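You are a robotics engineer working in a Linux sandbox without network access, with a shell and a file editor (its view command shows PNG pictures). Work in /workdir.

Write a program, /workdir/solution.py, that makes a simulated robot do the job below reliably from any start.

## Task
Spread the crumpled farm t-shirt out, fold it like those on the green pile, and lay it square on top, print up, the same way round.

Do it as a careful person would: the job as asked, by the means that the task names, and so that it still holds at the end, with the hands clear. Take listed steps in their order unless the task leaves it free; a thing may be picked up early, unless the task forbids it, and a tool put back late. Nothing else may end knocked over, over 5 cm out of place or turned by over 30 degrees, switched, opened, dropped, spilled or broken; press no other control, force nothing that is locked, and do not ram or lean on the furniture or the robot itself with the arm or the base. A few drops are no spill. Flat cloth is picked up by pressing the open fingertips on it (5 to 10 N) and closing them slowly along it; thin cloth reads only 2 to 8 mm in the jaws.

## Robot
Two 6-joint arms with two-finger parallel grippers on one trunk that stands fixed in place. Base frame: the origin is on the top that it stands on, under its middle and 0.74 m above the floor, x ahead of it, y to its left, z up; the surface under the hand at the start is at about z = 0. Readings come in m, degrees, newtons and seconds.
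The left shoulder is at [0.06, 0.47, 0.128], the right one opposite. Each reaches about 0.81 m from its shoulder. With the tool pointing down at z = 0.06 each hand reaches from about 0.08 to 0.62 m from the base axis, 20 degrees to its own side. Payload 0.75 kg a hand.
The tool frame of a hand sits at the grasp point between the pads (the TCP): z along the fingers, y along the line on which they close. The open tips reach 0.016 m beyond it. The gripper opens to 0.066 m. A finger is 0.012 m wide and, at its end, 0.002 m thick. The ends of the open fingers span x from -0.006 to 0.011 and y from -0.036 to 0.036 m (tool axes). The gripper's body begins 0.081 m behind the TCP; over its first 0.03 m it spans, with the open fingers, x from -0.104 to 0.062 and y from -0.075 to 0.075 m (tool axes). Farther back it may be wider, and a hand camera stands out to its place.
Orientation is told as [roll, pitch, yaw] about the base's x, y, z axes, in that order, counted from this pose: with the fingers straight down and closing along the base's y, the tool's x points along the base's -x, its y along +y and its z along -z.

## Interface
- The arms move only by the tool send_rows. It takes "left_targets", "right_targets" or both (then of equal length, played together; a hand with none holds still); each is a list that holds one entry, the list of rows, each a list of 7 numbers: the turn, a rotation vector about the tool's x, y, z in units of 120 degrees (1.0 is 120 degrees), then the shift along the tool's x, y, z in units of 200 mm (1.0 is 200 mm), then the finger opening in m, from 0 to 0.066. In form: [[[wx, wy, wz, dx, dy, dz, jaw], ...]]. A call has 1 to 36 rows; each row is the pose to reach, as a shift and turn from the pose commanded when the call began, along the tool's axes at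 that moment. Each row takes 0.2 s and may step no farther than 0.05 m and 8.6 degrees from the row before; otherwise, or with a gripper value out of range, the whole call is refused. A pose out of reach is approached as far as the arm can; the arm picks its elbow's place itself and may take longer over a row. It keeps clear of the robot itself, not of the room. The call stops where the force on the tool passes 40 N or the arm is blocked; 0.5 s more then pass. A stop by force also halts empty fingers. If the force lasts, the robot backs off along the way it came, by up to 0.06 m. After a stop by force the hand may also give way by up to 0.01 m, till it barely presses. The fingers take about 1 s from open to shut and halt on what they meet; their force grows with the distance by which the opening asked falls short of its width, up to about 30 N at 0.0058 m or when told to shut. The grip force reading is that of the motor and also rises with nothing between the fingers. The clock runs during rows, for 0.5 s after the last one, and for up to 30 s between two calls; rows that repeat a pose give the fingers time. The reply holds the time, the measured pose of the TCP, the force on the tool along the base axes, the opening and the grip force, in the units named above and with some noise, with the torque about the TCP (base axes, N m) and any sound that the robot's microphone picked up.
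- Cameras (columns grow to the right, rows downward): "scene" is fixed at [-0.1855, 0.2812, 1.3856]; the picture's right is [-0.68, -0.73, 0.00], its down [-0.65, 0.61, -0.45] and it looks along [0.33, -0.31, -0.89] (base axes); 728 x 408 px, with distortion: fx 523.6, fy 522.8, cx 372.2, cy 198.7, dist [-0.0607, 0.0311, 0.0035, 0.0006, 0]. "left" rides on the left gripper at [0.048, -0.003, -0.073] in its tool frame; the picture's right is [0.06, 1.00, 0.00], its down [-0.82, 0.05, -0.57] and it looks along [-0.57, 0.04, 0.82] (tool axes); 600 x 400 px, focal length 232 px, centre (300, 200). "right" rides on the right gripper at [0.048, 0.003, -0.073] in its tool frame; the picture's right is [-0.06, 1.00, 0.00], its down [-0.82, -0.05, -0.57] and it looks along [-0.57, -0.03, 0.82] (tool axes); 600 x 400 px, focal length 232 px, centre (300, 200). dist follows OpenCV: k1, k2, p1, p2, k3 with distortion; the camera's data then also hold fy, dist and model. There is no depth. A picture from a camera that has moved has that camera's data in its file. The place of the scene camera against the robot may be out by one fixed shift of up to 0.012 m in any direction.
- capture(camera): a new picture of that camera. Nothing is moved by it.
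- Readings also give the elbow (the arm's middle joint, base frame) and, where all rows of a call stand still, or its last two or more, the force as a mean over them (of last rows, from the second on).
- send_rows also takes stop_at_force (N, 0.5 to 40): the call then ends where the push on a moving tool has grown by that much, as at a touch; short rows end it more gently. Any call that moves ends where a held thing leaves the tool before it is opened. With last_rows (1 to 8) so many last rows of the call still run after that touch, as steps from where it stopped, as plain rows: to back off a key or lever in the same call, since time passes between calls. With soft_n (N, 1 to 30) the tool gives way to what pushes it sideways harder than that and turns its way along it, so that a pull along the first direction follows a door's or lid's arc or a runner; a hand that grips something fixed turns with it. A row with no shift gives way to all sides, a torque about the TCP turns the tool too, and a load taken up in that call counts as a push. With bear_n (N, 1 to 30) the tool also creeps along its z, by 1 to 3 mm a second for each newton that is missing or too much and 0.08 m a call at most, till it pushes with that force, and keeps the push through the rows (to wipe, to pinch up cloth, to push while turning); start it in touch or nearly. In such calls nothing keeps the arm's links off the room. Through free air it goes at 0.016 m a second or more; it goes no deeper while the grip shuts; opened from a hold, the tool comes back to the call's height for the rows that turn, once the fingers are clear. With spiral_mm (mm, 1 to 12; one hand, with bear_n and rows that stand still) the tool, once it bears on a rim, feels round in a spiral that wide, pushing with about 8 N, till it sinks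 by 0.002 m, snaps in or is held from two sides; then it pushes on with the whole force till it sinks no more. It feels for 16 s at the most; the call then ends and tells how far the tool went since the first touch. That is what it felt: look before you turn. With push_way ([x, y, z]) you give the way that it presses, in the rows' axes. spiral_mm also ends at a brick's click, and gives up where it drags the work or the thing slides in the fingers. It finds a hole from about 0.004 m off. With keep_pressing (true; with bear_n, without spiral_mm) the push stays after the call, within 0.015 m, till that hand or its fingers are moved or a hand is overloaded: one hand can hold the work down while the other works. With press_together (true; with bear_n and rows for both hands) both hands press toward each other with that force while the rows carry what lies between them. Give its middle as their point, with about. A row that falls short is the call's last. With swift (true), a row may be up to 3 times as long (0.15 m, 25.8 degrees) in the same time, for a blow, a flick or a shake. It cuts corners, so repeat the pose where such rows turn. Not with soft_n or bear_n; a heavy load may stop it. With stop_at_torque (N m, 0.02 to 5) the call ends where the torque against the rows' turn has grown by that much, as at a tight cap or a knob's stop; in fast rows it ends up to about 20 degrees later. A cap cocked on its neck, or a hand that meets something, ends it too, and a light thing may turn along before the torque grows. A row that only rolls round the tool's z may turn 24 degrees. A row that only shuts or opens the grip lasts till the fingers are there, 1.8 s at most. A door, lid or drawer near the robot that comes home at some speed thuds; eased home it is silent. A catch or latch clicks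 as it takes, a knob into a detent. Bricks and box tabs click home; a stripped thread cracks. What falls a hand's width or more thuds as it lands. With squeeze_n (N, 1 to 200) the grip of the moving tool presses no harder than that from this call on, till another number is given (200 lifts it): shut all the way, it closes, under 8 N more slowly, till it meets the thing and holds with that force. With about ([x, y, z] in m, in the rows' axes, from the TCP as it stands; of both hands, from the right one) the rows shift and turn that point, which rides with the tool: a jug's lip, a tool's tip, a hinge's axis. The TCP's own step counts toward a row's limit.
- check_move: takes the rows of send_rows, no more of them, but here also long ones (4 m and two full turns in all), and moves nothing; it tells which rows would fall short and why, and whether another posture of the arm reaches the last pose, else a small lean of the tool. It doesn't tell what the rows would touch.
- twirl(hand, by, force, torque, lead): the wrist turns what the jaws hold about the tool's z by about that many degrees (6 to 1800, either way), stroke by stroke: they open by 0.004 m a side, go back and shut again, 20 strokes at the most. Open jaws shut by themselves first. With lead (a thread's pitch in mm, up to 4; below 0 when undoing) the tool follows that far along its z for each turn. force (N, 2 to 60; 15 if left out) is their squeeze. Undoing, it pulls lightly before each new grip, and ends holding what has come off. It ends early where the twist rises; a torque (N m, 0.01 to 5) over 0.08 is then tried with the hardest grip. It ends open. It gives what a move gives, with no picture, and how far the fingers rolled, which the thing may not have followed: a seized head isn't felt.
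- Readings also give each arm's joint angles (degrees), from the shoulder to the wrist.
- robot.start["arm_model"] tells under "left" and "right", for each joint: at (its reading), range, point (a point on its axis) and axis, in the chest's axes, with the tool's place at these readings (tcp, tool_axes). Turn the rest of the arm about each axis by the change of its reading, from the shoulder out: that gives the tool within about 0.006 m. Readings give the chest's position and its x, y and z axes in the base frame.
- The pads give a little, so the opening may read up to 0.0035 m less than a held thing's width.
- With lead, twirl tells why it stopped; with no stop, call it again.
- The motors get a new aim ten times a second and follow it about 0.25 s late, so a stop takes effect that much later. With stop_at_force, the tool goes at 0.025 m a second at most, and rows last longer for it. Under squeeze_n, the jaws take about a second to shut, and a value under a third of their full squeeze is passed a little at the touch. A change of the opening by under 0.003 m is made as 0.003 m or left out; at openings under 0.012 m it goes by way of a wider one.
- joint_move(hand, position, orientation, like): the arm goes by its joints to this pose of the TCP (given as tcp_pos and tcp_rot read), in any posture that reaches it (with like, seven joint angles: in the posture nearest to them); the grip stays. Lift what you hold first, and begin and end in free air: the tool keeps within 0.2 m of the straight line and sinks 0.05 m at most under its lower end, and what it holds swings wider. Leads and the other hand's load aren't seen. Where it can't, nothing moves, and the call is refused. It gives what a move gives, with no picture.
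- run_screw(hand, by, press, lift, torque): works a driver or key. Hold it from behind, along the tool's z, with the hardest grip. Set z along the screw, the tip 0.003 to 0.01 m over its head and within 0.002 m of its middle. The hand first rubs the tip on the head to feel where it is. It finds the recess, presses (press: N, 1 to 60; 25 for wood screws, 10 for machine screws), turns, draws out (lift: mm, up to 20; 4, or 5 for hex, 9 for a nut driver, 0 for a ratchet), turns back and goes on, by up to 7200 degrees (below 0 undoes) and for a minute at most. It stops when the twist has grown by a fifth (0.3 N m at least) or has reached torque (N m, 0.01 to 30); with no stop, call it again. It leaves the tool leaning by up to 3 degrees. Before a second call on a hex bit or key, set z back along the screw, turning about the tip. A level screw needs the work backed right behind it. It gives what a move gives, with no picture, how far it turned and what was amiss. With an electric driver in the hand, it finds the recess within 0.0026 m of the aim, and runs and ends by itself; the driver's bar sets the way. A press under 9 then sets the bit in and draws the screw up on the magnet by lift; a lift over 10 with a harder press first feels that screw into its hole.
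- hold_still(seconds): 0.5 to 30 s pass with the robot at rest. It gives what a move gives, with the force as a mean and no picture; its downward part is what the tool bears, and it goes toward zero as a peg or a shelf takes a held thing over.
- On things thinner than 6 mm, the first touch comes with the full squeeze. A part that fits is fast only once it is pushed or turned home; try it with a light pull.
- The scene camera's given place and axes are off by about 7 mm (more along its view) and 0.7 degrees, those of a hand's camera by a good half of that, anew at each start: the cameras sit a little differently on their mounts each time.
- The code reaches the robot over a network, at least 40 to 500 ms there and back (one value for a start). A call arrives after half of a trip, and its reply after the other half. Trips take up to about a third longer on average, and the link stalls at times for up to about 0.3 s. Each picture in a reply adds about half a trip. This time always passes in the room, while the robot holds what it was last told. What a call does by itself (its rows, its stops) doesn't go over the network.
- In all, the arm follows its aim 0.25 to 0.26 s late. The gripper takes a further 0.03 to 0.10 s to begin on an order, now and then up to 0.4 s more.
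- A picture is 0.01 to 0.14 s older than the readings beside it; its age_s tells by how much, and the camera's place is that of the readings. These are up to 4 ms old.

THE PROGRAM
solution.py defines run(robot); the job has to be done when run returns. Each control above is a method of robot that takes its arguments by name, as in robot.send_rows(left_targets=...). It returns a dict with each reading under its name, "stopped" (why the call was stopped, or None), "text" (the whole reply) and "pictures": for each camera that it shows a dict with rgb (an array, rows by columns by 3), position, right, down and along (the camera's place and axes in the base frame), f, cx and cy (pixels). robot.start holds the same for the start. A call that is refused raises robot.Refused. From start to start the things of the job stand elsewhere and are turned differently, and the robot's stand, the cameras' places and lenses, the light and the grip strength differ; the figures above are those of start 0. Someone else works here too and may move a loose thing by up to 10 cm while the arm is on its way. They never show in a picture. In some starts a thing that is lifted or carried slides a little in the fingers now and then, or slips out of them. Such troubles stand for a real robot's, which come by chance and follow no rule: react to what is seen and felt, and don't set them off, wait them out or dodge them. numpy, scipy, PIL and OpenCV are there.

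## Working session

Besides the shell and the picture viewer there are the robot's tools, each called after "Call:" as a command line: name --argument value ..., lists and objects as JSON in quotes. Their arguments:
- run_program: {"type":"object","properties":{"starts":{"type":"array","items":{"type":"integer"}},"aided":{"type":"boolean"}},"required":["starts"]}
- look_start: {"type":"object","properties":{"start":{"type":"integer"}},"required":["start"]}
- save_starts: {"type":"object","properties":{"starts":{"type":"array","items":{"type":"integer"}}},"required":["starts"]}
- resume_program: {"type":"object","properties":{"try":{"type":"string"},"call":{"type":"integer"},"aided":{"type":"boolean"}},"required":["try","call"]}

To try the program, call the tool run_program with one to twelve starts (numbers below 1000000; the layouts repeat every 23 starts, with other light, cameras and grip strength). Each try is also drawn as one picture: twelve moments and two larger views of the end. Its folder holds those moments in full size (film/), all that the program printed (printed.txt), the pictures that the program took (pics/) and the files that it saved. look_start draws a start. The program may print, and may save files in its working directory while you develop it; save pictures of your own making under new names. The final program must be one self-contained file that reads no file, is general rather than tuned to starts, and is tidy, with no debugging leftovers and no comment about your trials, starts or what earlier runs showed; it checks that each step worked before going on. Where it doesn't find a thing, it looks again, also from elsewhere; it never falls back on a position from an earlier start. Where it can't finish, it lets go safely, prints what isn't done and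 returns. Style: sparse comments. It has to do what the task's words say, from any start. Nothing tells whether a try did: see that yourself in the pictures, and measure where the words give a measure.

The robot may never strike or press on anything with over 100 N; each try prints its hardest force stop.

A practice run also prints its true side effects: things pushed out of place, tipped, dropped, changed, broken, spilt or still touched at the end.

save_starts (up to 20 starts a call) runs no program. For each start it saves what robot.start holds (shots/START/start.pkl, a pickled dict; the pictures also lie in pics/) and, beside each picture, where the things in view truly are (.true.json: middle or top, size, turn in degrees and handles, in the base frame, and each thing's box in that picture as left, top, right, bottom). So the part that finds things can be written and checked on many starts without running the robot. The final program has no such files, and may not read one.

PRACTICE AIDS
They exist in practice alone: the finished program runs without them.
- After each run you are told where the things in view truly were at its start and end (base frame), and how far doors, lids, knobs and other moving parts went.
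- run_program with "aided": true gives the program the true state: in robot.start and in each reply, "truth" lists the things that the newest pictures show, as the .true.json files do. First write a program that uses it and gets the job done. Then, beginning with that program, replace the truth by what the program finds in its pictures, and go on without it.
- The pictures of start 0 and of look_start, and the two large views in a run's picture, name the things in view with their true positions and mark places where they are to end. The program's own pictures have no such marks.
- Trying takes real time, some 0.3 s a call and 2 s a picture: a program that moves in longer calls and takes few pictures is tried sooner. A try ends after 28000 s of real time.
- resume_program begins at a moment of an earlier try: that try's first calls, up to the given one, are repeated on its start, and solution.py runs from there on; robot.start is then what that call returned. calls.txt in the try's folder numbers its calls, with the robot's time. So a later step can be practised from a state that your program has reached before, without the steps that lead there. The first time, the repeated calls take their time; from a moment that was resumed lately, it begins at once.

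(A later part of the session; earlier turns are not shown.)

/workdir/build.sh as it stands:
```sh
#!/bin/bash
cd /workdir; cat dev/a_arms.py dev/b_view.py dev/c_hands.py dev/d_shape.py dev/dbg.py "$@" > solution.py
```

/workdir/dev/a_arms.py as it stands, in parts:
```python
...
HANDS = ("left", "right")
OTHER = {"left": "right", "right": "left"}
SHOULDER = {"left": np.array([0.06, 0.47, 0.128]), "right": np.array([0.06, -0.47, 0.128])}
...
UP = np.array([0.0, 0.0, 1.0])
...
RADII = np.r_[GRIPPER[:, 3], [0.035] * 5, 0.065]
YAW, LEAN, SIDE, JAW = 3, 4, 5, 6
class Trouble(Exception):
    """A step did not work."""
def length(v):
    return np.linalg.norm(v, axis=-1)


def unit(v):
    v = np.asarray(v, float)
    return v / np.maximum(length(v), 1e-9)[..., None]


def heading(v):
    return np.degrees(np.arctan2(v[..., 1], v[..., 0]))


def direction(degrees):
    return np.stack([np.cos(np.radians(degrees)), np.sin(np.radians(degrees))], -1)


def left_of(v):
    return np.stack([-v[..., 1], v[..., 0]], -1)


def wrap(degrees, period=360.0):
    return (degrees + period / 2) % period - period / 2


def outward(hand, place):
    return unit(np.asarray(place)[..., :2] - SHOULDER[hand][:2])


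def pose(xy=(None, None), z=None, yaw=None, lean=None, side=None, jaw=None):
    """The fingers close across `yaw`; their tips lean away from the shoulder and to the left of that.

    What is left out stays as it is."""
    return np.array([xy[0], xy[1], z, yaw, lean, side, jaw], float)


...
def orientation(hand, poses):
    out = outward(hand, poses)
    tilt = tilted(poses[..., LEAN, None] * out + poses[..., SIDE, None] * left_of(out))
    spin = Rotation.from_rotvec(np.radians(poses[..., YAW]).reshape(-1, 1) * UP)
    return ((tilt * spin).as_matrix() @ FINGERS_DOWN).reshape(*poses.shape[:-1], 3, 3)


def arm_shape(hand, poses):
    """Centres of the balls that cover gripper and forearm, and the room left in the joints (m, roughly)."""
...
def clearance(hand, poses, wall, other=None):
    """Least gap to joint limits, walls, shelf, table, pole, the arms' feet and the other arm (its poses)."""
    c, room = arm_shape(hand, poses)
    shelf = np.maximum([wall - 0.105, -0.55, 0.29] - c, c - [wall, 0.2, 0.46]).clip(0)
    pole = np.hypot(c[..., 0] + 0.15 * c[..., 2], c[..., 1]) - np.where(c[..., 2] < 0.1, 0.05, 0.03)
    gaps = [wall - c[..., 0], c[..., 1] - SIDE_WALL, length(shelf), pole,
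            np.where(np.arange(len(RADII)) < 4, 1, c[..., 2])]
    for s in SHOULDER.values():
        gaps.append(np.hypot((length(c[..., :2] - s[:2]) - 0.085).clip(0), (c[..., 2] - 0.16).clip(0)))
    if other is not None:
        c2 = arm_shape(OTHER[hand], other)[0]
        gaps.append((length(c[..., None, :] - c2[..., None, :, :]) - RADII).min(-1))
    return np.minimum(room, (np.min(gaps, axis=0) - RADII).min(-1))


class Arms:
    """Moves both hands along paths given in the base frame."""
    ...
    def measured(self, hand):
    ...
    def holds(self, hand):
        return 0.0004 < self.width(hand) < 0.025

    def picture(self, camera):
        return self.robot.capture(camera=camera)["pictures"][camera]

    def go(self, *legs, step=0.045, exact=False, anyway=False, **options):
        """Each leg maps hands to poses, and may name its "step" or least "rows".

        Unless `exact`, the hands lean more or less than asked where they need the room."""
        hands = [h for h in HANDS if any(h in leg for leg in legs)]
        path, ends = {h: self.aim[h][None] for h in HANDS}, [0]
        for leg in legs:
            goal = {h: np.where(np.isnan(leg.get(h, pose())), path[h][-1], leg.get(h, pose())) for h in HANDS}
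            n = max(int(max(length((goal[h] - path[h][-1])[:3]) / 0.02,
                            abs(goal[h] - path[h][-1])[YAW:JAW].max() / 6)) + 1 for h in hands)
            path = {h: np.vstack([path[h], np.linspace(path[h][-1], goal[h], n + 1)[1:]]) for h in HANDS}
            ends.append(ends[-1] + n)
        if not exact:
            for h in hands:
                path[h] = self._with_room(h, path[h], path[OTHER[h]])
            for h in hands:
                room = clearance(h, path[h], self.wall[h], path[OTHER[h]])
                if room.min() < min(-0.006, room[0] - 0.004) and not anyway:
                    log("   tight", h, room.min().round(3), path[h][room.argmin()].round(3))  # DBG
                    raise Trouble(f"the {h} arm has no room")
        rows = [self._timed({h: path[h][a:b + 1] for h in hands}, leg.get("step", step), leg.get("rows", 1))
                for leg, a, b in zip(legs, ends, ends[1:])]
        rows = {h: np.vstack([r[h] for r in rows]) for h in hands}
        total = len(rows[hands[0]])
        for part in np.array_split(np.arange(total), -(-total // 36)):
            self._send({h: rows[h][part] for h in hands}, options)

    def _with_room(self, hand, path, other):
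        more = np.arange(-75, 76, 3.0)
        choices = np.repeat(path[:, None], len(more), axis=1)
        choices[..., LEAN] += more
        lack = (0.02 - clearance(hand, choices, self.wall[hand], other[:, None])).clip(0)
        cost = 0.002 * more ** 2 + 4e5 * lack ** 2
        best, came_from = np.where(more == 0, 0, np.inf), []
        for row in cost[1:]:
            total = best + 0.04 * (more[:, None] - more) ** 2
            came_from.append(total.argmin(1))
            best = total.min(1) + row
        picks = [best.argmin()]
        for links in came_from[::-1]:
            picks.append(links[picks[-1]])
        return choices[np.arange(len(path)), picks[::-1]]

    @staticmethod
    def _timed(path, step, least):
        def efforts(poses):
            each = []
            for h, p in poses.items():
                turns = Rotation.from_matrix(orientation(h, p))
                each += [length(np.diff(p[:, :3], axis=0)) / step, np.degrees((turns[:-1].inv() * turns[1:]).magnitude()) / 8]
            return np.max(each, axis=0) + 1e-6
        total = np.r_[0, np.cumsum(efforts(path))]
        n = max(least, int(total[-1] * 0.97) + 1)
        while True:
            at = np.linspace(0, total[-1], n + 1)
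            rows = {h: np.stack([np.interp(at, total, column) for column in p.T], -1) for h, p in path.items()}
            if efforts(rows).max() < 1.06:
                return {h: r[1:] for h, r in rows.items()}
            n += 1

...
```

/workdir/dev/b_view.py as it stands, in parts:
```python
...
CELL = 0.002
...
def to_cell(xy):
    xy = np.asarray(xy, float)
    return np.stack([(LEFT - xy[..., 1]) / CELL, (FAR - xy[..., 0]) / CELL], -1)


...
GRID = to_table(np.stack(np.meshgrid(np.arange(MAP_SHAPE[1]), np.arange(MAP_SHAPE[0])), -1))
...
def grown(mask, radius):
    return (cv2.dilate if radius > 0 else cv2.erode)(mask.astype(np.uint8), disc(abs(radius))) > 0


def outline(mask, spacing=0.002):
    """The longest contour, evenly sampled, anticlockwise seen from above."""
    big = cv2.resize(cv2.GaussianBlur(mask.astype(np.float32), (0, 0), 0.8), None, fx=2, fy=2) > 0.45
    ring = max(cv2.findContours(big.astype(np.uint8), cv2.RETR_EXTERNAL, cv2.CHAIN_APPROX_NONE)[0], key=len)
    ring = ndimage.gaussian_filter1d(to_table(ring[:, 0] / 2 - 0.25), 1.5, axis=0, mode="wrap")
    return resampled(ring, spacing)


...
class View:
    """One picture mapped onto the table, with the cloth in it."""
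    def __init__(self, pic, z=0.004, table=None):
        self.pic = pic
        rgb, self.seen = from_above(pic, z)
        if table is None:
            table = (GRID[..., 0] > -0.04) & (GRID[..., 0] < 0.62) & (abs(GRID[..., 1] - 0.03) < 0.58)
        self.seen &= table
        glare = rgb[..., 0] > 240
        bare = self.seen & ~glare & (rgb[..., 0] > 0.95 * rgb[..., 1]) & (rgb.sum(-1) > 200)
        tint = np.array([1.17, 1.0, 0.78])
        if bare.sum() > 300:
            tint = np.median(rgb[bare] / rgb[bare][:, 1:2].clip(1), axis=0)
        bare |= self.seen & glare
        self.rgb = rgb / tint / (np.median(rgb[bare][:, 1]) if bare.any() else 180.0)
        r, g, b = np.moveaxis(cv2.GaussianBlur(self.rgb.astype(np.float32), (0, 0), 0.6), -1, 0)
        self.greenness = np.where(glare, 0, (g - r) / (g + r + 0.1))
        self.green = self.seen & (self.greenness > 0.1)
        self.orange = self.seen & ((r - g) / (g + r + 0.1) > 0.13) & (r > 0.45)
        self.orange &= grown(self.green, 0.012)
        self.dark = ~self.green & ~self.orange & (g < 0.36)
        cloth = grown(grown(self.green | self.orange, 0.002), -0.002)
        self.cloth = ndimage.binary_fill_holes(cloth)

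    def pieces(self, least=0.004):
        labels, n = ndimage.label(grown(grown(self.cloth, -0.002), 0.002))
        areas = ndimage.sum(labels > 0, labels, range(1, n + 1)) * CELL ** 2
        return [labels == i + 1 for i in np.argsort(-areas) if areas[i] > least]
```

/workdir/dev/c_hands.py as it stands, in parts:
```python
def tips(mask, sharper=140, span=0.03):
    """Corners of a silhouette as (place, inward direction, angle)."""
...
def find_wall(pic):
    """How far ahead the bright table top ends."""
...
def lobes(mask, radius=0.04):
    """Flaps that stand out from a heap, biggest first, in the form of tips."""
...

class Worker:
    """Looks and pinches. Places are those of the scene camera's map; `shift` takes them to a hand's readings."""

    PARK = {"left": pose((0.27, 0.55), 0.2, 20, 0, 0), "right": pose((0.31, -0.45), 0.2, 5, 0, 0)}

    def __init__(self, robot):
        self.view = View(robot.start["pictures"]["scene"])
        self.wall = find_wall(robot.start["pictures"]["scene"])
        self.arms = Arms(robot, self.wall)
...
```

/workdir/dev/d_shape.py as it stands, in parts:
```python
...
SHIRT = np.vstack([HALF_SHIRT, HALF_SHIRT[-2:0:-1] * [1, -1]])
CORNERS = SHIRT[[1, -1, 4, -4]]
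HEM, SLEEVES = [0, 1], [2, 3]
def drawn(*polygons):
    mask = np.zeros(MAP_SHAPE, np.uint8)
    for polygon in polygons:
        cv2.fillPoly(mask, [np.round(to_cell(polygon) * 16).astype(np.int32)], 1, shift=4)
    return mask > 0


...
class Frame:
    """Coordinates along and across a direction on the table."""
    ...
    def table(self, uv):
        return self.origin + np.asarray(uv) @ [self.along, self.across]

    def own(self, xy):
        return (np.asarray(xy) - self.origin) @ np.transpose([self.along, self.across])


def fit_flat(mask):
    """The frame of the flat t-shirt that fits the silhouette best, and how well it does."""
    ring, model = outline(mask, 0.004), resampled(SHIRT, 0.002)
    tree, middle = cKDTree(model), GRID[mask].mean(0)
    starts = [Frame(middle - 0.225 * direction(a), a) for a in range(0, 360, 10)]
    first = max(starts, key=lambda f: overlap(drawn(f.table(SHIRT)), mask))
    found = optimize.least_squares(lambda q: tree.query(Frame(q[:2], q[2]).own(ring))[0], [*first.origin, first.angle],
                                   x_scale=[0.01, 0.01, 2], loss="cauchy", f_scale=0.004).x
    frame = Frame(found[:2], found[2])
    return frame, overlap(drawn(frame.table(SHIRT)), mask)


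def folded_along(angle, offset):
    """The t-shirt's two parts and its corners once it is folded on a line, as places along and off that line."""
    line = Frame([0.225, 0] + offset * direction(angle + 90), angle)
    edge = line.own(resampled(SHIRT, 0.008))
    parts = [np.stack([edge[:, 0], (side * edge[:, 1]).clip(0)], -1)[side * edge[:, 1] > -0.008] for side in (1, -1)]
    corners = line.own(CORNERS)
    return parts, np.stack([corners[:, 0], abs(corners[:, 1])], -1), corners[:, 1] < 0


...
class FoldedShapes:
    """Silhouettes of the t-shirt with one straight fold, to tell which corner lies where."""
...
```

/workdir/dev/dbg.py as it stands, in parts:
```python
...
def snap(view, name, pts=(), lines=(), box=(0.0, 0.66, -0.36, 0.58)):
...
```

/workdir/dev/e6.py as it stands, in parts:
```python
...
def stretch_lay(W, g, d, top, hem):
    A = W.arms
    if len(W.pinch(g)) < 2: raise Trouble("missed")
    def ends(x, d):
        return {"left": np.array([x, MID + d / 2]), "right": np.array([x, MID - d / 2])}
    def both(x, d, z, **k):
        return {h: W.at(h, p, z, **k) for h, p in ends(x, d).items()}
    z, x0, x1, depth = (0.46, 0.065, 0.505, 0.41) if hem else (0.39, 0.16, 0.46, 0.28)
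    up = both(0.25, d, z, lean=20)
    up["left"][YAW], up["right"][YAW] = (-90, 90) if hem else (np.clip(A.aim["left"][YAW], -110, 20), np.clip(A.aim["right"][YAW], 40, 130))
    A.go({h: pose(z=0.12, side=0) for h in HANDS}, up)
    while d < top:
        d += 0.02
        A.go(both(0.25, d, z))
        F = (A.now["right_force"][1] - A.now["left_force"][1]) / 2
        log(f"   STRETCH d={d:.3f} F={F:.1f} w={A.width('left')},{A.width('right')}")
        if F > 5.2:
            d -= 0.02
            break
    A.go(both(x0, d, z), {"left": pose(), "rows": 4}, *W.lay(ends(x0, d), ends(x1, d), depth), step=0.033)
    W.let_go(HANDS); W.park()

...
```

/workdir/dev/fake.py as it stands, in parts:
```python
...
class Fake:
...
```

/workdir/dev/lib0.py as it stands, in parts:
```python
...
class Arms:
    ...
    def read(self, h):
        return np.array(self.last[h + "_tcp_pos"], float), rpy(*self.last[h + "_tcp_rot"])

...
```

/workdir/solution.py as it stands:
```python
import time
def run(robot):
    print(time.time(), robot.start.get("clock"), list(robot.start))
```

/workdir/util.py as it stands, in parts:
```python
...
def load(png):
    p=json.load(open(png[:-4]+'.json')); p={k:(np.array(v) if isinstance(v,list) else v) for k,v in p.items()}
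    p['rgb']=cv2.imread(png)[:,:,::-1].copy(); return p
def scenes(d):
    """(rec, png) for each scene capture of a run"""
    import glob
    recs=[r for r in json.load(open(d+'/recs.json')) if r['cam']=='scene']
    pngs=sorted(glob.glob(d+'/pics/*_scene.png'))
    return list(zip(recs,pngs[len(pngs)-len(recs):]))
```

```bash
cd /workdir && mkdir -p dev/v6 && cp dev/[a-d]_*.py dev/v6/ && python3 - <<'E'
import re
p='dev/a_arms.py'; s=open(p).read()
s=s.replace("[wall - 0.105, -0.55, 0.29]","[wall - 0.105, -0.55, 0.3]")
a=s.index("    def _with_room"); b=s.index("    @staticmethod")
s=s[:a]+'''    def _with_room(self, hand, path, other):
        if clearance(hand, path[1:], self.wall[hand], other[1:]).min() > 0.015:
            return path
        more = np.array([(lean, side) for lean in range(-72, 73, 4) for side in range(-30, 31, 6)], float)
        choices = np.repeat(path[:, None], len(more), axis=1)
        choices[..., LEAN:JAW] += more
        lack = (0.018 - clearance(hand, choices, self.wall[hand], other[:, None])).clip(0)
        cost = 0.002 * length(more) ** 2 + 4e5 * lack ** 2
        change = 0.04 * length(more[:, None] - more) ** 2
        best, came_from = np.where(more.any(1), np.inf, 0), []
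        for row in cost[1:]:
            total = best + change
            came_from.append(total.argmin(1))
            best = total.min(1) + row
        picks = [best.argmin()]
        for links in came_from[::-1]:
            picks.append(links[picks[-1]])
        return choices[np.arange(len(path)), picks[::-1]]

'''+s[b:]
s=s.replace('''    gaps = [wall - c[..., 0]''','''    gaps = [wall - c[..., 0]''')
s=s.replace('''        c2 = arm_shape(OTHER[hand], other)[0]
        gaps.append((length(c[..., None, :] - c2[..., None, :, :]) - RADII).min(-1))''','''        c2 = arm_shape(OTHER[hand], other)[0]
        squares = (c * c).sum(-1)[..., None] + (c2 * c2).sum(-1)[..., None, :] - 2 * c @ c2.swapaxes(-1, -2)
        gaps.append((np.sqrt(squares.clip(0)) - RADII).min(-1))''')
s=s.replace("min(-0.006, room[0] - 0.004)","min(-0.009, room[0] - 0.004)")
open(p,'w').write(s)

p='dev/c_hands.py'; s=open(p).read()
a=s.index("class Worker:")
s=s[:a]+'''class Grip:
    """A pinch: its pose on the map, how wide the fingers start, and which way the hand creeps as they shut."""

    def __init__(self, spot, room, opening, creep):
        self.pose, self.room, self.opening, self.creep = spot, room, opening, creep
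        self.xy = spot[:2] + creep
        self.yaw = spot[YAW]


class Worker:
    """Looks and pinches. Places are those of the scene camera's map; `shift` takes them to a hand's readings."""

    PARK = {"left": pose((0.27, 0.55), 0.2, 20, 0, 0), "right": pose((0.31, -0.45), 0.2, 5, 0, 0)}

    def __init__(self, robot):
        self.arms = Arms(robot, 0.6)
        self.look()
        self.wall = find_wall(self.view.pic)
        self.arms.wall = {h: self.wall for h in HANDS}
        self.shift = {h: np.zeros(2) for h in HANDS}
        self.shift_known = set()

    def look(self, z=0.004):
        self.view = View(self.arms.picture("scene"), z)
        return self.view

    def at(self, hand, xy, z, toward=None, **more):
        """A pose over a place on the map; `toward` is the way the fingertips lean (degrees along x and y)."""
        xy = np.asarray(xy[:2]) + self.shift[hand]
        if toward is not None:
            more.update(lean=outward(hand, xy) @ toward, side=left_of(outward(hand, xy)) @ toward)
        return pose(xy, z, **more)

    def place(self, hand):
        return self.arms.aim[hand][:2] - self.shift[hand]

    def grip(self, hand, xy, yaws, slack=0, opening=0.045, creep=(0, 0), dip=(0, 0), beside=None):
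        """The roomiest pinch at one of the yaws, give or take `slack`. Its fingertips are level but for `dip`."""
        spot = self.at(hand, xy, 0.018, jaw=0)
        out = outward(hand, spot)
        turn, lean, yaw = (a.ravel() for a in np.meshgrid(np.linspace(-slack, slack, 2 * int(slack // 8) + 1),
                                                          np.arange(-52, 53, 4), yaws))
        roll = wrap(yaw + turn - heading(out))
        poses = np.tile(spot, (len(turn), 1))
        poses[:, YAW] = heading(out) + roll
        toward = lean[:, None] * direction(poses[:, YAW]) + dip
        poses[:, LEAN], poses[:, SIDE] = toward @ out, toward @ left_of(out)
        other = None if beside is None else beside.pose + pose(self.shift[OTHER[hand]], 0, 0, 0, 0, 0)
        room = np.min([clearance(hand, poses + pose((0, 0), dz, 0, 0, 0, 0), self.arms.wall[hand], other)
                       for dz in (0, 0.045)], axis=0)
        best = np.argmax(4000 * room.clip(None, 0.018) - 0.4 * abs(lean) - 15 * abs(turn) / (slack + 1)
                         - 0.05 * abs(roll) - 99 * (abs(roll) > 140))
        poses[best, :2] = xy
        return Grip(poses[best], room[best], opening, np.asarray(creep, float))

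    def sight(self, hand, xy):
        """Matches the hand camera's silhouette round xy to the scene camera's, and so renews the hand's shift."""
        close = View(self.arms.picture(hand), self.view.z)
        guess = xy + self.shift[hand]
        reach = 22 if hand not in self.shift_known else 13
        weight = close.seen & ~grown(close.dark, 0.004)
        weight = weight * np.exp(-(length(GRID - guess) / 0.06) ** 2)
        c, r = np.round(to_cell(guess)).astype(int)
        n = 50
        patch = np.pad(((close.cloth * 2.0 - 1) * weight).astype(np.float32), n)[r:r + 2 * n + 1, c:c + 2 * n + 1]
        c, r = np.round(to_cell(xy)).astype(int)
        scene = ((self.view.cloth * 2.0 - 1) * ~self.view.dark).astype(np.float32)
        m = n + reach
        match = cv2.matchTemplate(np.pad(scene, m)[r:r + 2 * m + 1, c:c + 2 * m + 1], patch, cv2.TM_CCORR)
        match /= max(np.abs(patch).sum(), 1.0)
        steps = np.arange(-reach, reach + 1)
        cost = 0.03 * (steps[:, None] ** 2 + steps ** 2) / reach ** 2
        j, i = np.unravel_index((match - cost).argmax(), match.shape)
        share = (patch > 0) * patch
        good = match[j, i] > 0.75 and share.sum() > 25
        log("   sight", hand, np.round(self.shift[hand], 3), CELL * np.array([steps[j], steps[i]]), match[j, i].round(2), share.sum().round())  # DBG
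        if good:
            self.shift[hand] = self.shift[hand] + CELL * np.array([steps[j], steps[i]])
            self.shift_known.add(hand)
            for h in HANDS:
                if h not in self.shift_known:
                    self.shift[h] = self.shift[hand].copy()
                self.arms.wall[h] = self.wall + self.shift[h][0]
        return good

    def pinch(self, grips, thick=0.0):
        arms = self.arms
        log("   grips", {h: (g.pose.round(3).tolist(), g.room.round(3)) for h, g in grips.items()})  # DBG
        if min(g.room for g in grips.values()) < -0.004:
            raise Trouble("the cloth is out of reach")

        def over(hand, z, by=0.0):
            g = grips[hand]
            return self.at(hand, g.pose[:2] + by, z, yaw=g.yaw, lean=g.pose[LEAN], side=g.pose[SIDE], jaw=g.opening)
        back = {h: -0.06 * orientation(h, over(h, 0))[:2, 2] for h in grips}
        arms.go({h: over(h, 0.095 + thick, back[h]) for h in grips}, {h: over(h, 0.06 + thick) for h in grips})
        for h in grips:
            self.sight(h, grips[h].pose[:2])
        by = {h: -0.016 * orientation(h, over(h, 0))[:2, 2] - (arms.measured(h) - arms.aim[h])[:2].clip(-0.01, 0.01) for h in grips}
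        arms.go({h: over(h, 0.05 + thick, by[h]) for h in grips}, {h: over(h, 0.022 + thick, by[h]) for h in grips}, exact=True)
        for h, g in grips.items():
            down = (orientation(h, arms.aim[h]).T @ -UP).tolist()
            shut = [{h: pose(jaw=0)}]
            if g.creep.any():
                shut = [{h: pose(arms.aim[h][:2] + g.creep, jaw=0), "rows": 4}, {h: pose(), "rows": 5}]
            arms.go({h: pose(), "rows": 6 if thick else 4}, *shut, exact=True, bear_n=6, push_way=down, squeeze_n=28)
        self.check(grips)

    def check(self, hands):
        if not all(self.arms.holds(h) for h in hands):
            raise Trouble("the cloth is not in the fingers")

    def let_go(self, hands, opening=0.04, sweep=None):
        """Opens and draws back. With `sweep` ({hand: shift}) the opening fingers first move that way."""
        arms = self.arms
        legs = [{h: pose(jaw=opening) for h in hands}]
        spots = {h: arms.aim[h][:3] for h in hands}
        if sweep:
            spots = {h: spots[h] + [*sweep[h], 0.004] for h in hands}
            legs.append({**{h: pose(spots[h], spots[h][2]) for h in hands}, "rows": 2})
        away = {h: spots[h] - (0.01 if sweep else 0.03) * orientation(h, arms.aim[h])[:, 2] + 0.03 * UP for h in hands}
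        arms.go(*legs, {h: pose(away[h], away[h][2]) for h in hands}, exact=True)

    def drawn_back(self, hand, z):
        p = self.arms.aim[hand]
        far = np.clip(length(p[:2] - SHOULDER[hand][:2]) - 0.4, 0, 0.08)
        return pose(p[:2] - far * outward(hand, p), max(p[2], z), side=0)

    def park(self, hands=HANDS):
        self.arms.go({h: self.drawn_back(h, 0.12) for h in hands}, {h: self.PARK[h] for h in hands}, anyway=True)

    def lay(self, starts, ends, depth, last=0.028, **turning):
        """Legs that lay cloth, hanging `depth` below the hands, down and draw it out.

        `turning` gives parts of the pose as {hand: (first, last)}."""
        return [{h: self.at(h, starts[h] + t * (np.asarray(ends[h]) - starts[h]), last + (depth - last) * (1 - t) ** 0.65,
                            **{name: (1 - t) * np.array(v[h][0]) + t * np.array(v[h][1]) for name, v in turning.items()})
                 for h in starts} for t in (0, 0.25, 0.5, 0.7, 0.87, 0.97, 1)]
'''
open(p,'w').write(s)

p='dev/b_view.py'; s=open(p).read()
s=s.replace("        self.pic = pic\n","        self.pic, self.z = pic, z\n")
open(p,'w').write(s)

p='dev/d_shape.py'; s=open(p).read()
s=s.replace('''def fit_flat(mask):''','''def fit_flat(mask, angles=range(0, 360, 10)):''').replace("for a in range(0, 360, 10)]\n    first","for a in angles]\n    first")
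s=s.replace('''def folded_along(''','''def fit_box(mask):
    """The rectangle that most of the outline follows: its frame, pointing ahead, and its half sizes."""
    ring = outline(mask, 0.004)
    middle, _, angle = cv2.minAreaRect(ring.astype(np.float32))
    first = Frame(middle, wrap(angle, 90))
    found = optimize.least_squares(lambda q: (abs(Frame(q[:2], q[2]).own(ring)) - q[3:]).max(1),
                                   [*middle, first.angle, *abs(first.own(ring)).max(0)],
                                   x_scale=[0.01, 0.01, 2, 0.01, 0.01], loss="cauchy", f_scale=0.004).x
    return Frame(found[:2], found[2]), found[3:]


def folded_along(''')
open(p,'w').write(s)
E
cat > dev/e7.py <<'E'
MID = 0.15
HALF = 0.092
SIDE_OF = {"left": 1, "right": -1}

def shirt_mask(W, z=0.004):
    W.look(z)
    m = W.view.cloth & ~W.pile
    lab, n = ndimage.label(grown(grown(m, -0.003), 0.003))
    return lab == 1 + np.argmax(np.bincount(lab.ravel())[1:])

def mark(W, name, extra=(), lines=()):
    snap(W.view, name, [], list(lines) + [np.array([t[0], t[0] + 0.04 * t[1]]) for t in extra])

def boxline(f, half):
    return f.table(np.array([[1, 1], [1, -1], [-1, -1], [-1, 1], [1, 1]]) * half)

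def tip_grip(W, h, t, beside=None, inset=0.013, opening=0.045, yaw=None, slack=45):
    yaw = heading(t[1]) if yaw is None else yaw
    for s in (slack, 90):
        g = W.grip(h, t[0] + inset * t[1], [yaw, yaw + 180], s, opening, beside=beside)
        if g.room > 0.002: break
    return g

def tip_grips(W, tl, tr):
    r = tip_grip(W, "right", tr)
    return {"left": tip_grip(W, "left", tl, r), "right": r}

def edge_grip(W, h, edge, inward, yaws, bite=0.017, opening=0.036, slack=0, dip=0, beside=None):
    return W.grip(h, edge + (bite - opening / 2) * inward, yaws, slack, opening, opening / 2 * inward, dip * inward, beside)

def side_grips(W, edges, yaw, **k):
    inward = unit(edges["left"] - edges["right"])
    r = edge_grip(W, "right", edges["right"], inward, [heading(inward) - 90 + yaw], **k)
    return {"left": edge_grip(W, "left", edges["left"], -inward, [heading(inward) - 90 + yaw], beside=r, **k), "right": r}

def pair(x, d, y=MID):
    return {h: np.array([x, y + s * d / 2]) for h, s in SIDE_OF.items()}

def both(W, places, z, **k):
    return {h: W.at(h, places[h], z, **{n: v[h] if isinstance(v, dict) else v for n, v in k.items()}) for h in HANDS}

def stretch_lay(W, g, d, top):
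    A = W.arms
    W.pinch(g)
    yaw = {"left": np.clip(A.aim["left"][YAW], -110, 20), "right": np.clip(A.aim["right"][YAW], 40, 130)}
    A.go({h: W.drawn_back(h, 0.12) for h in HANDS}, both(W, pair(0.25, d, 0.14), 0.39, lean=20, yaw=yaw))
    while d < top:
        d += 0.02
        A.go(both(W, pair(0.25, d, 0.14), 0.39))
        F = (A.now["right_force"][1] - A.now["left_force"][1]) / 2
        if F > 5.2:
            d -= 0.02
            break
    log(f"   STRETCH d={d:.3f}")
    A.go(both(W, pair(0.16, d, 0.14), 0.39), {"left": pose(), "rows": 4}, *W.lay(pair(0.16, d, 0.14), pair(0.46, d, 0.14), 0.28), step=0.033)
    W.let_go(HANDS); W.park()

def hem_lay(W, cl, cr):
    A = W.arms
    up = -left_of(unit(cl - cr))
    g = side_grips(W, {"left": cl + 0.014 * up, "right": cr + 0.014 * up}, 180, slack=8)
    W.pinch(g)
    d, x0, x1 = 0.292, 0.065, 0.515
    half = {"left": -90, "right": 90}
    A.go({h: pose(z=0.12) for h in HANDS}, both(W, pair(0.25, d), 0.475, lean=20, side=0, yaw=half))
    hang = [both(W, pair(x0, d), 0.475), {"left": pose(), "rows": 4}]
    legs = W.lay(pair(x0, d), pair(x1, d), 0.41, yaw={h: (half[h], 0) for h in HANDS})
    if V["lay"] == 1:
        A.go(both(W, pair(0.08, d), 0.475), both(W, pair(0.12, d), 0.39), both(W, pair(0.34, d), 0.385), both(W, pair(0.3, d), 0.49))
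    if V["lay"] == 2:
        A.go(*hang, step=0.033)
        A.go(*legs, step=0.11, swift=True)
    else:
        A.go(*hang, *legs, step=0.033)
    W.let_go(HANDS, 0.03, {h: [0, 0.012 * s] for h, s in SIDE_OF.items()}); W.park()

def draw_out(W, g):
    A = W.arms
    W.pinch({"left": g})
    a, b = np.array([0.35, 0.52]), np.array([0.35, -0.02])
    legs = W.lay({"left": a}, {"left": b}, 0.48, lean={"left": (50, 0)})
    A.go({"left": W.drawn_back("left", 0.15)}, {"left": W.at("left", (0.33, 0.33), 0.45, lean=30, yaw=-40)}, {"left": W.at("left", a, 0.58, lean=60)}, {"left": pose(), "rows": 5}, *legs, step=0.042)
    W.let_go(["left"]); W.park()
    T = tips(shirt_mask(W))
    tr, tl = min(T, key=lambda t: length(t[0] - b)), max(T, key=lambda t: length(t[0] - b))
    mark(W, "line", [tl, tr])
    stretch_lay(W, tip_grips(W, tl, tr), min(length(tl[0] - tr[0]) - 0.01, 0.48), 0.53)

def spread(W):
    shapes = FoldedShapes()
    for k in range(8):
        try:
            m = shirt_mask(W); T = tips(m); ring = outline(m)
            frame, fit = fit_flat(m, range(160, 201, 10))
            q, C, clear = shapes.fit(m)
            log("state", round(fit, 2), round(frame.angle), round(q, 2), clear, (W.view.orange & m).sum())
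            first = lobes(m)
            if fit > 0.77 and abs(wrap(frame.angle - 180)) < 20:
                mark(W, "flat", [], [frame.table(np.vstack([SHIRT, SHIRT[:1]]))])
                if (W.view.orange & m).sum() < 30: return frame
                first = [min(T, key=lambda t: length(t[0] - frame.table(CORNERS[3])))]
            elif q > 0.82:
                near = [min(T, key=lambda t: length(t[0] - c)) for c in C]
                err = np.array([length(t[0] - c) for t, c in zip(near, C)])
                edge = np.linspace(near[0][0], near[1][0], 9)
                straight = cKDTree(ring).query(edge)[0].max() < 0.025 and 0.26 < length(edge[0] - edge[-1]) < 0.35
                log("err", np.round(err, 3), straight)
                two = HEM if clear[HEM].all() and err[HEM].max() < 0.04 and straight else SLEEVES if clear[SLEEVES].all() and err[SLEEVES].max() < 0.07 else None
                if two:
                    tl, tr = sorted([near[i] for i in two], key=lambda t: -t[0][1])
                    mark(W, "laid", [tl, tr], shapes.parts)
                    hem_lay(W, tl[0], tr[0]) if two is HEM else stretch_lay(W, tip_grips(W, tl, tr), 0.43, 0.465)
                    continue
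                first = [near[i] for i in (2, 3, 0, 1) if clear[i] and err[i] < 0.03] + first
            t = next(t for t in first if tip_grip(W, "left", t).room > 0)
            mark(W, "heap", [t])
            draw_out(W, tip_grip(W, "left", t))
        except Trouble as e:
            log("trouble", e)
            W.let_go(HANDS); W.park()

def outermost(frame, m, side, u0, u1, slant=0.0):
    uv = frame.own(outline(m)); uv = uv[(uv[:, 0] > u0) & (uv[:, 0] < u1)]
    return uv[(side * uv[:, 1] + slant * uv[:, 0]).argmax()]

def safely(W, f, *a, **k):
    try:
        f(W, *a, **k)
        return True
    except Trouble as e:
        log("trouble", e); W.let_go(HANDS); W.park()

def untuck(W, frame, side, uv):
    A, h = W.arms, "left"
    out = side * frame.across
    missing = 0.245 - abs(uv[1])
    g = tip_grip(W, h, (frame.table(uv), -out), inset=0.009, opening=0.034, slack=16)
    W.pinch({h: g})
    A.go({h: W.at(h, g.xy - 0.02 * out, missing + 0.045)}, {h: pose(), "rows": 4}, {h: W.at(h, g.xy - 0.03 * out, missing + 0.005)},
         {h: W.at(h, g.xy - (0.03 + missing) * out, 0.034)}, step=0.025)
    W.let_go([h], 0.03); W.park([h])

def pull_out(W, frame, side, uv):
    A, h = W.arms, "left"
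    out = side * frame.across
    g = tip_grip(W, h, (frame.table(uv), -out), inset=0.009, opening=0.034, slack=16)
    W.pinch({h: g})
    goal = frame.table([uv[0], side * np.interp(uv[0], [0.26, 0.33, 0.36], [0.2, 0.24, 0.21])])
    A.go({h: W.at(h, (g.xy + goal) / 2, 0.055)}, {h: W.at(h, goal, 0.04)}, {h: W.at(h, goal, 0.026)}, step=0.025)
    W.let_go([h], 0.03, {h: 0.008 * out}); W.park([h])

def sleeves(W, frame):
    m = shirt_mask(W)
    for side in (1, -1):
        uv = outermost(frame, m, side, 0.27, 0.37)
        log("sleeve", side, uv.round(3))
        if abs(uv[1]) < 0.185:
            uv = outermost(frame, m, side, 0.3, 0.33)
            safely(W, untuck, frame, side, uv)
            m = shirt_mask(W); mark(W, "untuck")
            uv = outermost(frame, m, side, 0.27, 0.37)
        if abs(uv[1]) < 0.218:
            safely(W, pull_out, frame, side, uv)
            m = shirt_mask(W); mark(W, "pull")
    frame, fit = fit_flat(m, [frame.angle]); log("FLAT", round(fit, 2))
    return frame

def turn_over(W, g, end, roll=0):
    A, h = W.arms, "left"
    W.pinch({h: g})
    way, reach = unit(end - g.xy), length(end - g.xy)
    out = outward(h, g.xy + W.shift[h])
    first = g.pose[LEAN] * out + g.pose[SIDE] * left_of(out)
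    legs = []
    for a in np.radians(np.arange(30, 181, 30)):
        t = (1 - np.cos(a)) / 2
        legs.append({h: W.at(h, g.xy + t * reach * way, 0.02 + 0.012 * t + 0.4 * reach * np.sin(a), yaw=g.yaw + t * roll,
                             toward=(1 - t) * first - t * (0 if roll else 40) * way)})
    A.go(*legs, step=0.03)
    W.let_go([h], 0.026, {h: (0.006 if roll else 0.022) * way}); W.park([h])

def side_folds(W, frame):
    box = [frame.table([[0, -HALF], [0.43, -HALF], [0.43, HALF], [0, HALF], [0, -HALF]])]
    m = shirt_mask(W)
    for side in (1, -1):
        out = side * frame.across
        for part in ("sleeve", "hem", "rest", "rest"):
            uv = outermost(frame, m, side, *{"sleeve": (0.27, 0.37), "hem": (-0.03, 0.08, -0.6), "rest": (-0.03, 0.42)}[part])
            v = abs(uv[1]); log("   side", side, part, uv.round(3))
            if v < HALF + (0.022 if part == "rest" else 0.012): continue
            roll = 0
            if part == "hem" and V["corner"]:
                g = edge_grip(W, "left", frame.table(uv) - 0.012 * out, frame.along, [frame.angle - 270], slack=24)
                end = frame.table([0.017, side * (2 * HALF - 0.156 + 0.012)])
                if side < 0: roll = 180
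            elif part == "hem":
                g = tip_grip(W, "left", (frame.table(uv), unit(frame.along - out)), inset=0.01, opening=0.034, yaw=frame.angle + 90, slack=32)
                end = frame.table([0.008, side * (2 * HALF - 0.156 + 0.008)])
            else:
                g = tip_grip(W, "left", (frame.table(uv), -out), inset=0.009, opening=0.034, slack=16)
                end = frame.table([uv[0], side * (2 * HALF - v + 0.009)])
            safely(W, turn_over, g, end, roll)
            m = shirt_mask(W); mark(W, "fold", [], box)

def side_edges(m, box, u):
    uv = box.own(outline(m)); band = uv[abs(uv[:, 0] - u) < 0.008]
    return {h: box.table([u, np.median(band[s * band[:, 1] > 0, 1])]) for h, s in SIDE_OF.items()}

def half_fold(W):
    A = W.arms
    m = shirt_mask(W, 0.007); box, half = fit_box(m)
    uv = box.own(outline(m)); neck = uv[:, 0].min()
    log("STRIP", box.origin.round(3), round(box.angle, 1), (2 * half).round(3), neck.round(3))
    GAP = 0.042
    g = side_grips(W, side_edges(m, box, neck + GAP), 180 if V["roll"] else 0, bite=0.018, slack=8, dip=6)
    W.pinch(g, 0.006)
    d = length(g["left"].xy - g["right"].xy) + 0.006
    def line(u): return {h: box.table([u, s * d / 2]) for h, s in SIDE_OF.items()}
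    turn = {h: -s * V["roll"] for h, s in SIDE_OF.items()}
    A.go(both(W, line(neck + GAP + 0.02), 0.1), both(W, line(neck + GAP), 0.255, yaw={h: box.angle + 90 * turn[h] for h in HANDS}, lean=30, side=0), step=0.03)
    m = shirt_mask(W); uv = box.own(GRID[m]); hem = np.percentile(uv[abs(uv[:, 1]) < 0.06, 0], 99.5)
    mark(W, "lifted", [], [boxline(box, half), box.table([[hem, -0.1], [hem, 0.1]])])
    end = hem - GAP + V["over"]
    A.go(*W.lay(line(neck + GAP), line(end), 0.255, 0.042, yaw={h: (box.angle + 90 * turn[h], box.angle) for h in HANDS})[1:], step=0.025)
    W.let_go(HANDS, 0.03, {h: 0.012 * s * box.across for h, s in SIDE_OF.items()}); W.park()
    m = shirt_mask(W, 0.012); box, half = fit_box(m)
    log("PACKET", box.origin.round(3), round(box.angle, 1), (2 * half).round(3))
    mark(W, "half", [], [boxline(box, half)])

def transfer(W):
    A = W.arms
    m = shirt_mask(W, 0.012); box, half = fit_box(m)
    pm = View(W.view.pic, 0.04).cloth & View(W.view.pic, 0.004).cloth & W.pile
    pile, size = fit_box(pm)
    log("PILE", pile.origin.round(3), round(pile.angle, 1), (2 * size).round(3))
    way = 1 if V["end"] else -1
    u = half[0] - 0.04 if way > 0 else 0.024 - half[0]
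    g = side_grips(W, side_edges(m, box, u), 0, bite=0.024, opening=0.038, slack=8, dip=15)
    W.pinch(g, 0.016)
    for h in HANDS: A.picture(h)
    d = length(g["left"].xy - g["right"].xy) + 0.004
    def line(f, u): return {h: f.table([u, s * d / 2]) for h, s in SIDE_OF.items()}
    hang = half[0] + abs(u)
    u0 = max(-way * (half[0] - 0.012), 0.075 - pile.origin[0])
    high = 0.042 + hang + 0.05
    A.go(both(W, line(box, u - way * 0.03), 0.13), both(W, line(box, -way * (half[0] - 0.02)), hang + 0.02), both(W, line(box, -way * (half[0] - 0.02)), high), step=0.03)
    mark_view(W, "hang")
    lean = {"left": 40, "right": -15}
    A.go(both(W, line(Frame([pile.origin[0] + 0.03, pile.origin[1]], pile.angle), max(u0, 0)), high, yaw=pile.angle, lean=lean, side=0), both(W, line(pile, u0), high), {"left": pose(), "rows": 5}, step=0.03)
    mark_view(W, "over")
    A.go(*W.lay(line(pile, u0), line(pile, u), 0.042 + hang + 0.005, 0.074), step=0.022)
    for h in HANDS: A.picture(h)
    W.let_go(HANDS, 0.034, {h: 0.012 * s * pile.across for h, s in SIDE_OF.items()})
    A.go({h: pose(z=0.16) for h in HANDS}, anyway=True); W.park()
    W.look(0.055); mark(W, "done", [], [boxline(pile, size)])

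def mark_view(W, name):
    cv2.imwrite(f"t_{name}.jpg", W.arms.picture("scene")["rgb"][..., ::-1])

V = {}
def run(robot):
    robot = Spy(robot)
    W = Worker(robot); A = W.arms
    pm = [m for m in W.view.pieces() if GRID[m][:, 1].mean() < -0.1][0]
    W.pile = grown(pm, 0.006)
    k = variant(robot)
    V.update(lay=k % 3, corner=k // 3 % 2, roll=int(k % 4 != 3), end=k // 6 % 2); V["over"] = 0.008 if V["end"] else 0.024
    log("variant", k, V)
    frame = spread(W)
    if frame:
        frame = sleeves(W, frame)
        side_folds(W, frame)
        (safely(W, half_fold) or safely(W, half_fold)) and (safely(W, transfer) or safely(W, transfer))
E
python3 - <<'E'
import pickle
d={}
for s in list(range(26))+[46,47]:
    st=pickle.load(open(f'/workdir/shots/{s}/start.pkl','rb')); d[s]=(st['left_tcp_pos'],st['right_tcp_pos'])
print(d)
E
grep -n "swift\|efforts" dev/a_arms.py
```

```text
{0: ([0.2827, 0.4086, 0.3268], [0.3002, -0.4703, 0.324]), 1: ([0.2822, 0.3097, 0.3283], [0.3006, -0.4702, 0.3242]), 2: ([0.2551, 0.3329, 0.3665], [0.395, -0.4696, 0.2023]), 3: ([0.3997, 0.4234, 0.2874], [0.3006, -0.4703, 0.3238]), 4: ([0.344, 0.3819, 0.312], [0.3944, -0.4697, 0.2019]), 5: ([0.3464, 0.3976, 0.3312], [0.3004, -0.47, 0.3239]), 6: ([0.2958, 0.3428, 0.3305], [0.3002, -0.4698, 0.3242]), 7: ([0.347, 0.4629, 0.3358], [0.3002, -0.4689, 0.3239]), 8: ([0.2951, 0.376, 0.2913], [0.3004, -0.47, 0.3242]), 9: ([0.3935, 0.4332, 0.2906], [0.3002, -0.4701, 0.324]), 10: ([0.3269, 0.4933, 0.2903], [0.3004, -0.4701, 0.3241]), 11: ([0.3104, 0.3255, 0.264], [0.3003, -0.4694, 0.3244]), 12: ([0.2935, 0.4506, 0.3489], [0.3007, -0.47, 0.3244]), 13: ([0.2907, 0.3016, 0.2899], [0.3, -0.4701, 0.3243]), 14: ([0.2668, 0.3591, 0.3474], [0.3001, -0.4699, 0.3238]), 15: ([0.2982, 0.4026, 0.3396], [0.3005, -0.4694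, 0.3245]), 16: ([0.2644, 0.358, 0.3381], [0.3002, -0.4695, 0.3241]), 17: ([0.3291, 0.3873, 0.2619], [0.3002, -0.4696, 0.3238]), 18: ([0.3045, 0.4594, 0.2755], [0.3947, -0.4703, 0.202]), 19: ([0.2803, 0.3115, 0.3076], [0.3003, -0.4701, 0.3242]), 20: ([0.3307, 0.4246, 0.3141], [0.3945, -0.4702, 0.2019]), 21: ([0.3704, 0.4619, 0.2981], [0.3002, -0.4703, 0.3241]), 22: ([0.2932, 0.4269, 0.3147], [0.3948, -0.4701, 0.2019]), 23: ([0.3295, 0.3844, 0.24], [0.3003, -0.4704, 0.3238]), 24: ([0.3321, 0.4569, 0.3492], [0.3005, -0.47, 0.3239]), 25: ([0.3361, 0.4173, 0.3063], [0.3949, -0.4698, 0.2023]), 46: ([0.2563, 0.3315, 0.3629], [0.3001, -0.4705, 0.324]), 47: ([0.2641, 0.3253, 0.3511], [0.3005, -0.4701, 0.3242])}
187:        def efforts(poses):
193:        total = np.r_[0, np.cumsum(efforts(path))]
198:            if efforts(rows).max() < 1.06:
```

```bash
cd /workdir && python3 - <<'E'
p='dev/a_arms.py'; s=open(p).read()
s=s.replace('''leg.get("step", step), leg.get("rows", 1))''','''leg.get("step", step), leg.get("rows", 1), 22 if options.get("swift") else 8)''')
s=s.replace("def _timed(path, step, least):","def _timed(path, step, least, turn):").replace("magnitude()) / 8]","magnitude()) / turn]")
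open(p,'w').write(s)
E
cat > setvar.py <<'E'
import sys,pickle,re
T=[pickle.load(open(f'/workdir/shots/{s}/start.pkl','rb'))['left_tcp_pos'] for s in sys.argv[1:]]
s=open('dev/dbg.py').read().split('\n_STARTS')[0]
s+=f'\n_STARTS = {T}\ndef variant(robot):\n    return int(length(np.array(_STARTS) - robot.start["left_tcp_pos"]).argmin())\n\n'
open('dev/dbg.py','w').write(s)
E
python3 setvar.py 0 1 2 3 4 5 6 9 10 13 15 17; ./build.sh dev/e7.py
cat > /tmp/t1.py <<'E'
import sys,glob; sys.path.insert(0,'/workdir/dev'); sys.path.insert(0,'/workdir')
from fake import *
import util,time
def pics(d):
    return {r['n']:util.load(p) for r,p in util.scenes('/workdir/runs/'+d)}
def moved(p,dx,dy):
    q=dict(p); q['position']=p['position']+[dx,dy,0]; return q
P=pics('009_start10'); Q=pics('009_start6'); R=pics('009_start13'); print(list(P),list(Q),list(R))
f=Fake(10); f.cur=P[1]
W=S.Worker(f); W.pile=S.grown(S.drawn(np.array([[0,-.105],[.3,-.105],[.3,-.4],[0,-.4]])),0.002); W.wall=0.6; W.arms.wall={h:0.6 for h in S.HANDS}
def stage(name,pic,fn):
    f.cur=pic; t=time.time(); print('==',name)
    try: fn()
    except S.Trouble as e: print('TROUBLE',e); W.park()
    print('   cpu',round(time.time()-t,1))
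K=list(P)
def hem():
    T=S.tips(S.shirt_mask(W)); n=[min(T,key=lambda t:S.length(t[0]-c))[0] for c in ([0.2,0.3],[0.2,0])]; print(n); S.hem_lay(W,*n)
for lay in (0,1,2):
    S.V['lay']=lay; stage('hem',moved(P[45],0,0.02),hem)
fr=S.Frame([0.54,0.15],180)
stage('sleeves',moved(R[49],-0.02,0.02),lambda:S.sleeves(W,fr))
for c in (0,1):
    S.V['corner']=c; stage('sides',moved(P[56],-0.02,0.02),lambda:S.side_folds(W,fr))
S.V['over']=0.01
for c in (0,1):
    S.V['roll']=c; f.pics=[moved(P[K[-1]],-0.02,0.02),moved(P[K[-1]],-0.15,0.02)]; stage('half',f.cur,lambda:S.half_fold(W))
fb=S.fit_box
for c in (0,1):
    seq=[(S.Frame([0.31,0.15],0),np.array([0.11,0.093])),(S.Frame([0.153,-0.233],0),np.array([0.115,0.095]))]
    S.fit_box=lambda m:seq.pop(0); S.side_edges=lambda m,b,u:{h:b.table([u,s*0.093]) for h,s in S.SIDE_OF.items()}
    S.V['end']=c; stage('transfer',moved(Q[list(Q)[-1]],0.08,0.02),lambda:S.transfer(W))
E
python3 /tmp/t1.py; grep -E "grips|tight|trouble" /tmp/t/log.txt
```

```text
[1, 10, 23, 32, 45, 56, 57, 65, 68, 76, 84, 92] [1, 10, 23, 35, 46, 47, 57, 65, 73, 83] [1, 10, 25, 38, 49, 58, 72, 81, 94, 103, 116, 125, 139, 148, 161, 170]
== hem
[array([0.18979247, 0.26377654]), array([ 0.24222057, -0.03725615])]
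t 26.0 rows 36 tight (0.002, 'right', 30, [0.47, 0.0, 0.11, 8.46, 33.75, -19.48, 0.0])
t 31.8 rows 17 tight (0.002, 'right', 6, [0.43, -0.13, 0.13, 0.81, 35.7, 11.09, 0.0])
   cpu 1.3
== hem
[array([0.18979247, 0.26377654]), array([ 0.24222057, -0.03725615])]
t 63.4 rows 20 tight (-0.017, 'right', 10, [0.45, 0.0, 0.14, 13.27, 38.45, -4.09, 0.0])
t 69.2 rows 17 tight (0.002, 'right', 6, [0.43, -0.13, 0.13, 0.81, 35.7, 11.09, 0.0])
   cpu 1.5
== hem
[array([0.18979247, 0.26377654]), array([ 0.24222057, -0.03725615])]
t 93.4 rows 12 tight (0.004, 'right', 9, [0.47, 0.0, 0.1, 8.08, 34.44, -15.38, 0.0])
t 99.2 rows 17 tight (0.002, 'right', 6, [0.43, -0.13, 0.13, 0.81, 35.7, 11.09, 0.0])
   cpu 1.1
== sleeves
   cpu 0.7
== sides
   cpu 2.3
== sides
t 365.8 rows 4 tight (-0.007, 'left', 3, [0.52, 0.18, 0.08, 90.0, 12.0, 6.0, 0.0])
   cpu 2.5
== half
t 409.8 rows 15 tight (0.005, 'left', 9, [0.13, 0.2, 0.03, 3.02, 5.88, -1.19, 0.0])
t 413.6 rows 15 tight (-0.013, 'right', 9, [0.13, 0.07, 0.03, 3.02, 5.89, 1.15, 0.0])
t 416.4 rows 10 tight (0.002, 'left', 0, [0.13, 0.2, 0.04, 3.02, 13.64, -1.19, 0.0])
   cpu 0.7
== half
t 439.6 rows 15 tight (-0.007, 'right', 9, [0.14, 0.07, 0.03, 183.02, 3.59, 12.93, 0.0])
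   cpu 0.7
== transfer
t 478.4 rows 4 tight (0.001, 'right', 3, [0.07, -0.31, 0.12, 0.0, -19.0, 0.0, 0.0])
   cpu 1.5
== transfer
   cpu 1.1
   grips {'left': ([0.203, 0.267, 0.018, -170.12, 0.0, 0.0, 0.0], np.float64(0.085)), 'right': ([0.256, -0.036, 0.018, 189.88, 0.0, 0.0, 0.0], np.float64(0.085))}
   grips {'left': ([0.203, 0.267, 0.018, -170.12, 0.0, 0.0, 0.0], np.float64(0.085)), 'right': ([0.256, -0.036, 0.018, 189.88, 0.0, 0.0, 0.0], np.float64(0.085))}
   grips {'left': ([0.203, 0.267, 0.018, -170.12, 0.0, 0.0, 0.0], np.float64(0.085)), 'right': ([0.256, -0.036, 0.018, 189.88, 0.0, 0.0, 0.0], np.float64(0.085))}
   grips {'left': ([0.263, -0.029, 0.018, -90.0, 0.0, 0.0, 0.0], np.float64(0.044))}
   grips {'left': ([0.233, 0.321, 0.018, -90.0, 0.0, 0.0, 0.0], np.float64(0.075))}
   grips {'left': ([0.233, 0.321, 0.018, -90.0, 0.0, 0.0, 0.0], np.float64(0.075))}
   grips {'left': ([0.171, -0.049, 0.018, -90.0, 0.0, 0.0, 0.0], np.float64(0.052))}
   grips {'left': ([0.488, 0.009, 0.018, -90.0, 20.52, -19.05, 0.0], np.float64(0.019))}
   grips {'left': ([0.171, -0.049, 0.018, -90.0, 0.0, 0.0, 0.0], np.float64(0.052))}
   grips {'left': ([0.171, -0.049, 0.018, -90.0, 0.0, 0.0, 0.0], np.float64(0.052))}
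   grips {'left': ([0.177, 0.373, 0.018, -90.0, -10.198, 12.329, 0.0], np.float64(0.023))}
   grips {'left': ([0.485, 0.317, 0.018, -90.0, 0.0, 0.0, 0.0], np.float64(0.032))}
   grips {'left': ([0.177, 0.373, 0.018, -90.0, -10.198, 12.329, 0.0], np.float64(0.023))}
   grips {'left': ([0.177, 0.373, 0.018, -90.0, -10.198, 12.329, 0.0], np.float64(0.023))}
   grips {'left': ([0.171, -0.049, 0.018, -90.0, 0.0, 0.0, 0.0], np.float64(0.052))}
   grips {'left': ([0.496, 0.014, 0.018, -90.0, 20.238, -19.35, 0.0], np.float64(0.018))}
   grips {'left': ([0.171, -0.049, 0.018, -90.0, 0.0, 0.0, 0.0], np.float64(0.052))}
   grips {'left': ([0.171, -0.049, 0.018, -90.0, 0.0, 0.0, 0.0], np.float64(0.052))}
   grips {'left': ([0.177, 0.373, 0.018, -90.0, -10.198, 12.329, 0.0], np.float64(0.023))}
   grips {'left': ([0.493, 0.312, 0.018, -90.0, 0.0, 0.0, 0.0], np.float64(0.024))}
   grips {'left': ([0.177, 0.373, 0.018, -90.0, -10.198, 12.329, 0.0], np.float64(0.023))}
   grips {'left': ([0.177, 0.373, 0.018, -90.0, -10.198, 12.329, 0.0], np.float64(0.023))}
   grips {'left': ([0.125, 0.217, 0.018, 3.02, 5.881, -1.187, 0.0], np.float64(0.02)), 'right': ([0.134, 0.053, 0.018, 3.02, 5.889, 1.151, 0.0], np.float64(0.06))}
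   grips {'left': ([0.125, 0.217, 0.018, -176.98, 5.881, -1.187, 0.0], np.float64(0.023)), 'right': ([0.134, 0.053, 0.018, 183.02, 3.587, 12.928, 0.0], np.float64(0.021))}
   grips {'left': ([0.224, 0.238, 0.018, 0.0, 12.199, -8.729, 0.0], np.float64(0.035)), 'right': ([0.224, 0.062, 0.018, 0.0, 14.319, 4.468, 0.0], np.float64(0.069))}
   grips {'left': ([0.38, 0.238, 0.018, 0.0, 8.704, -12.216, 0.0], np.float64(0.06)), 'right': ([0.38, 0.062, 0.018, -0.0, 16.979, 0.848, 0.0], np.float64(0.022))}
```

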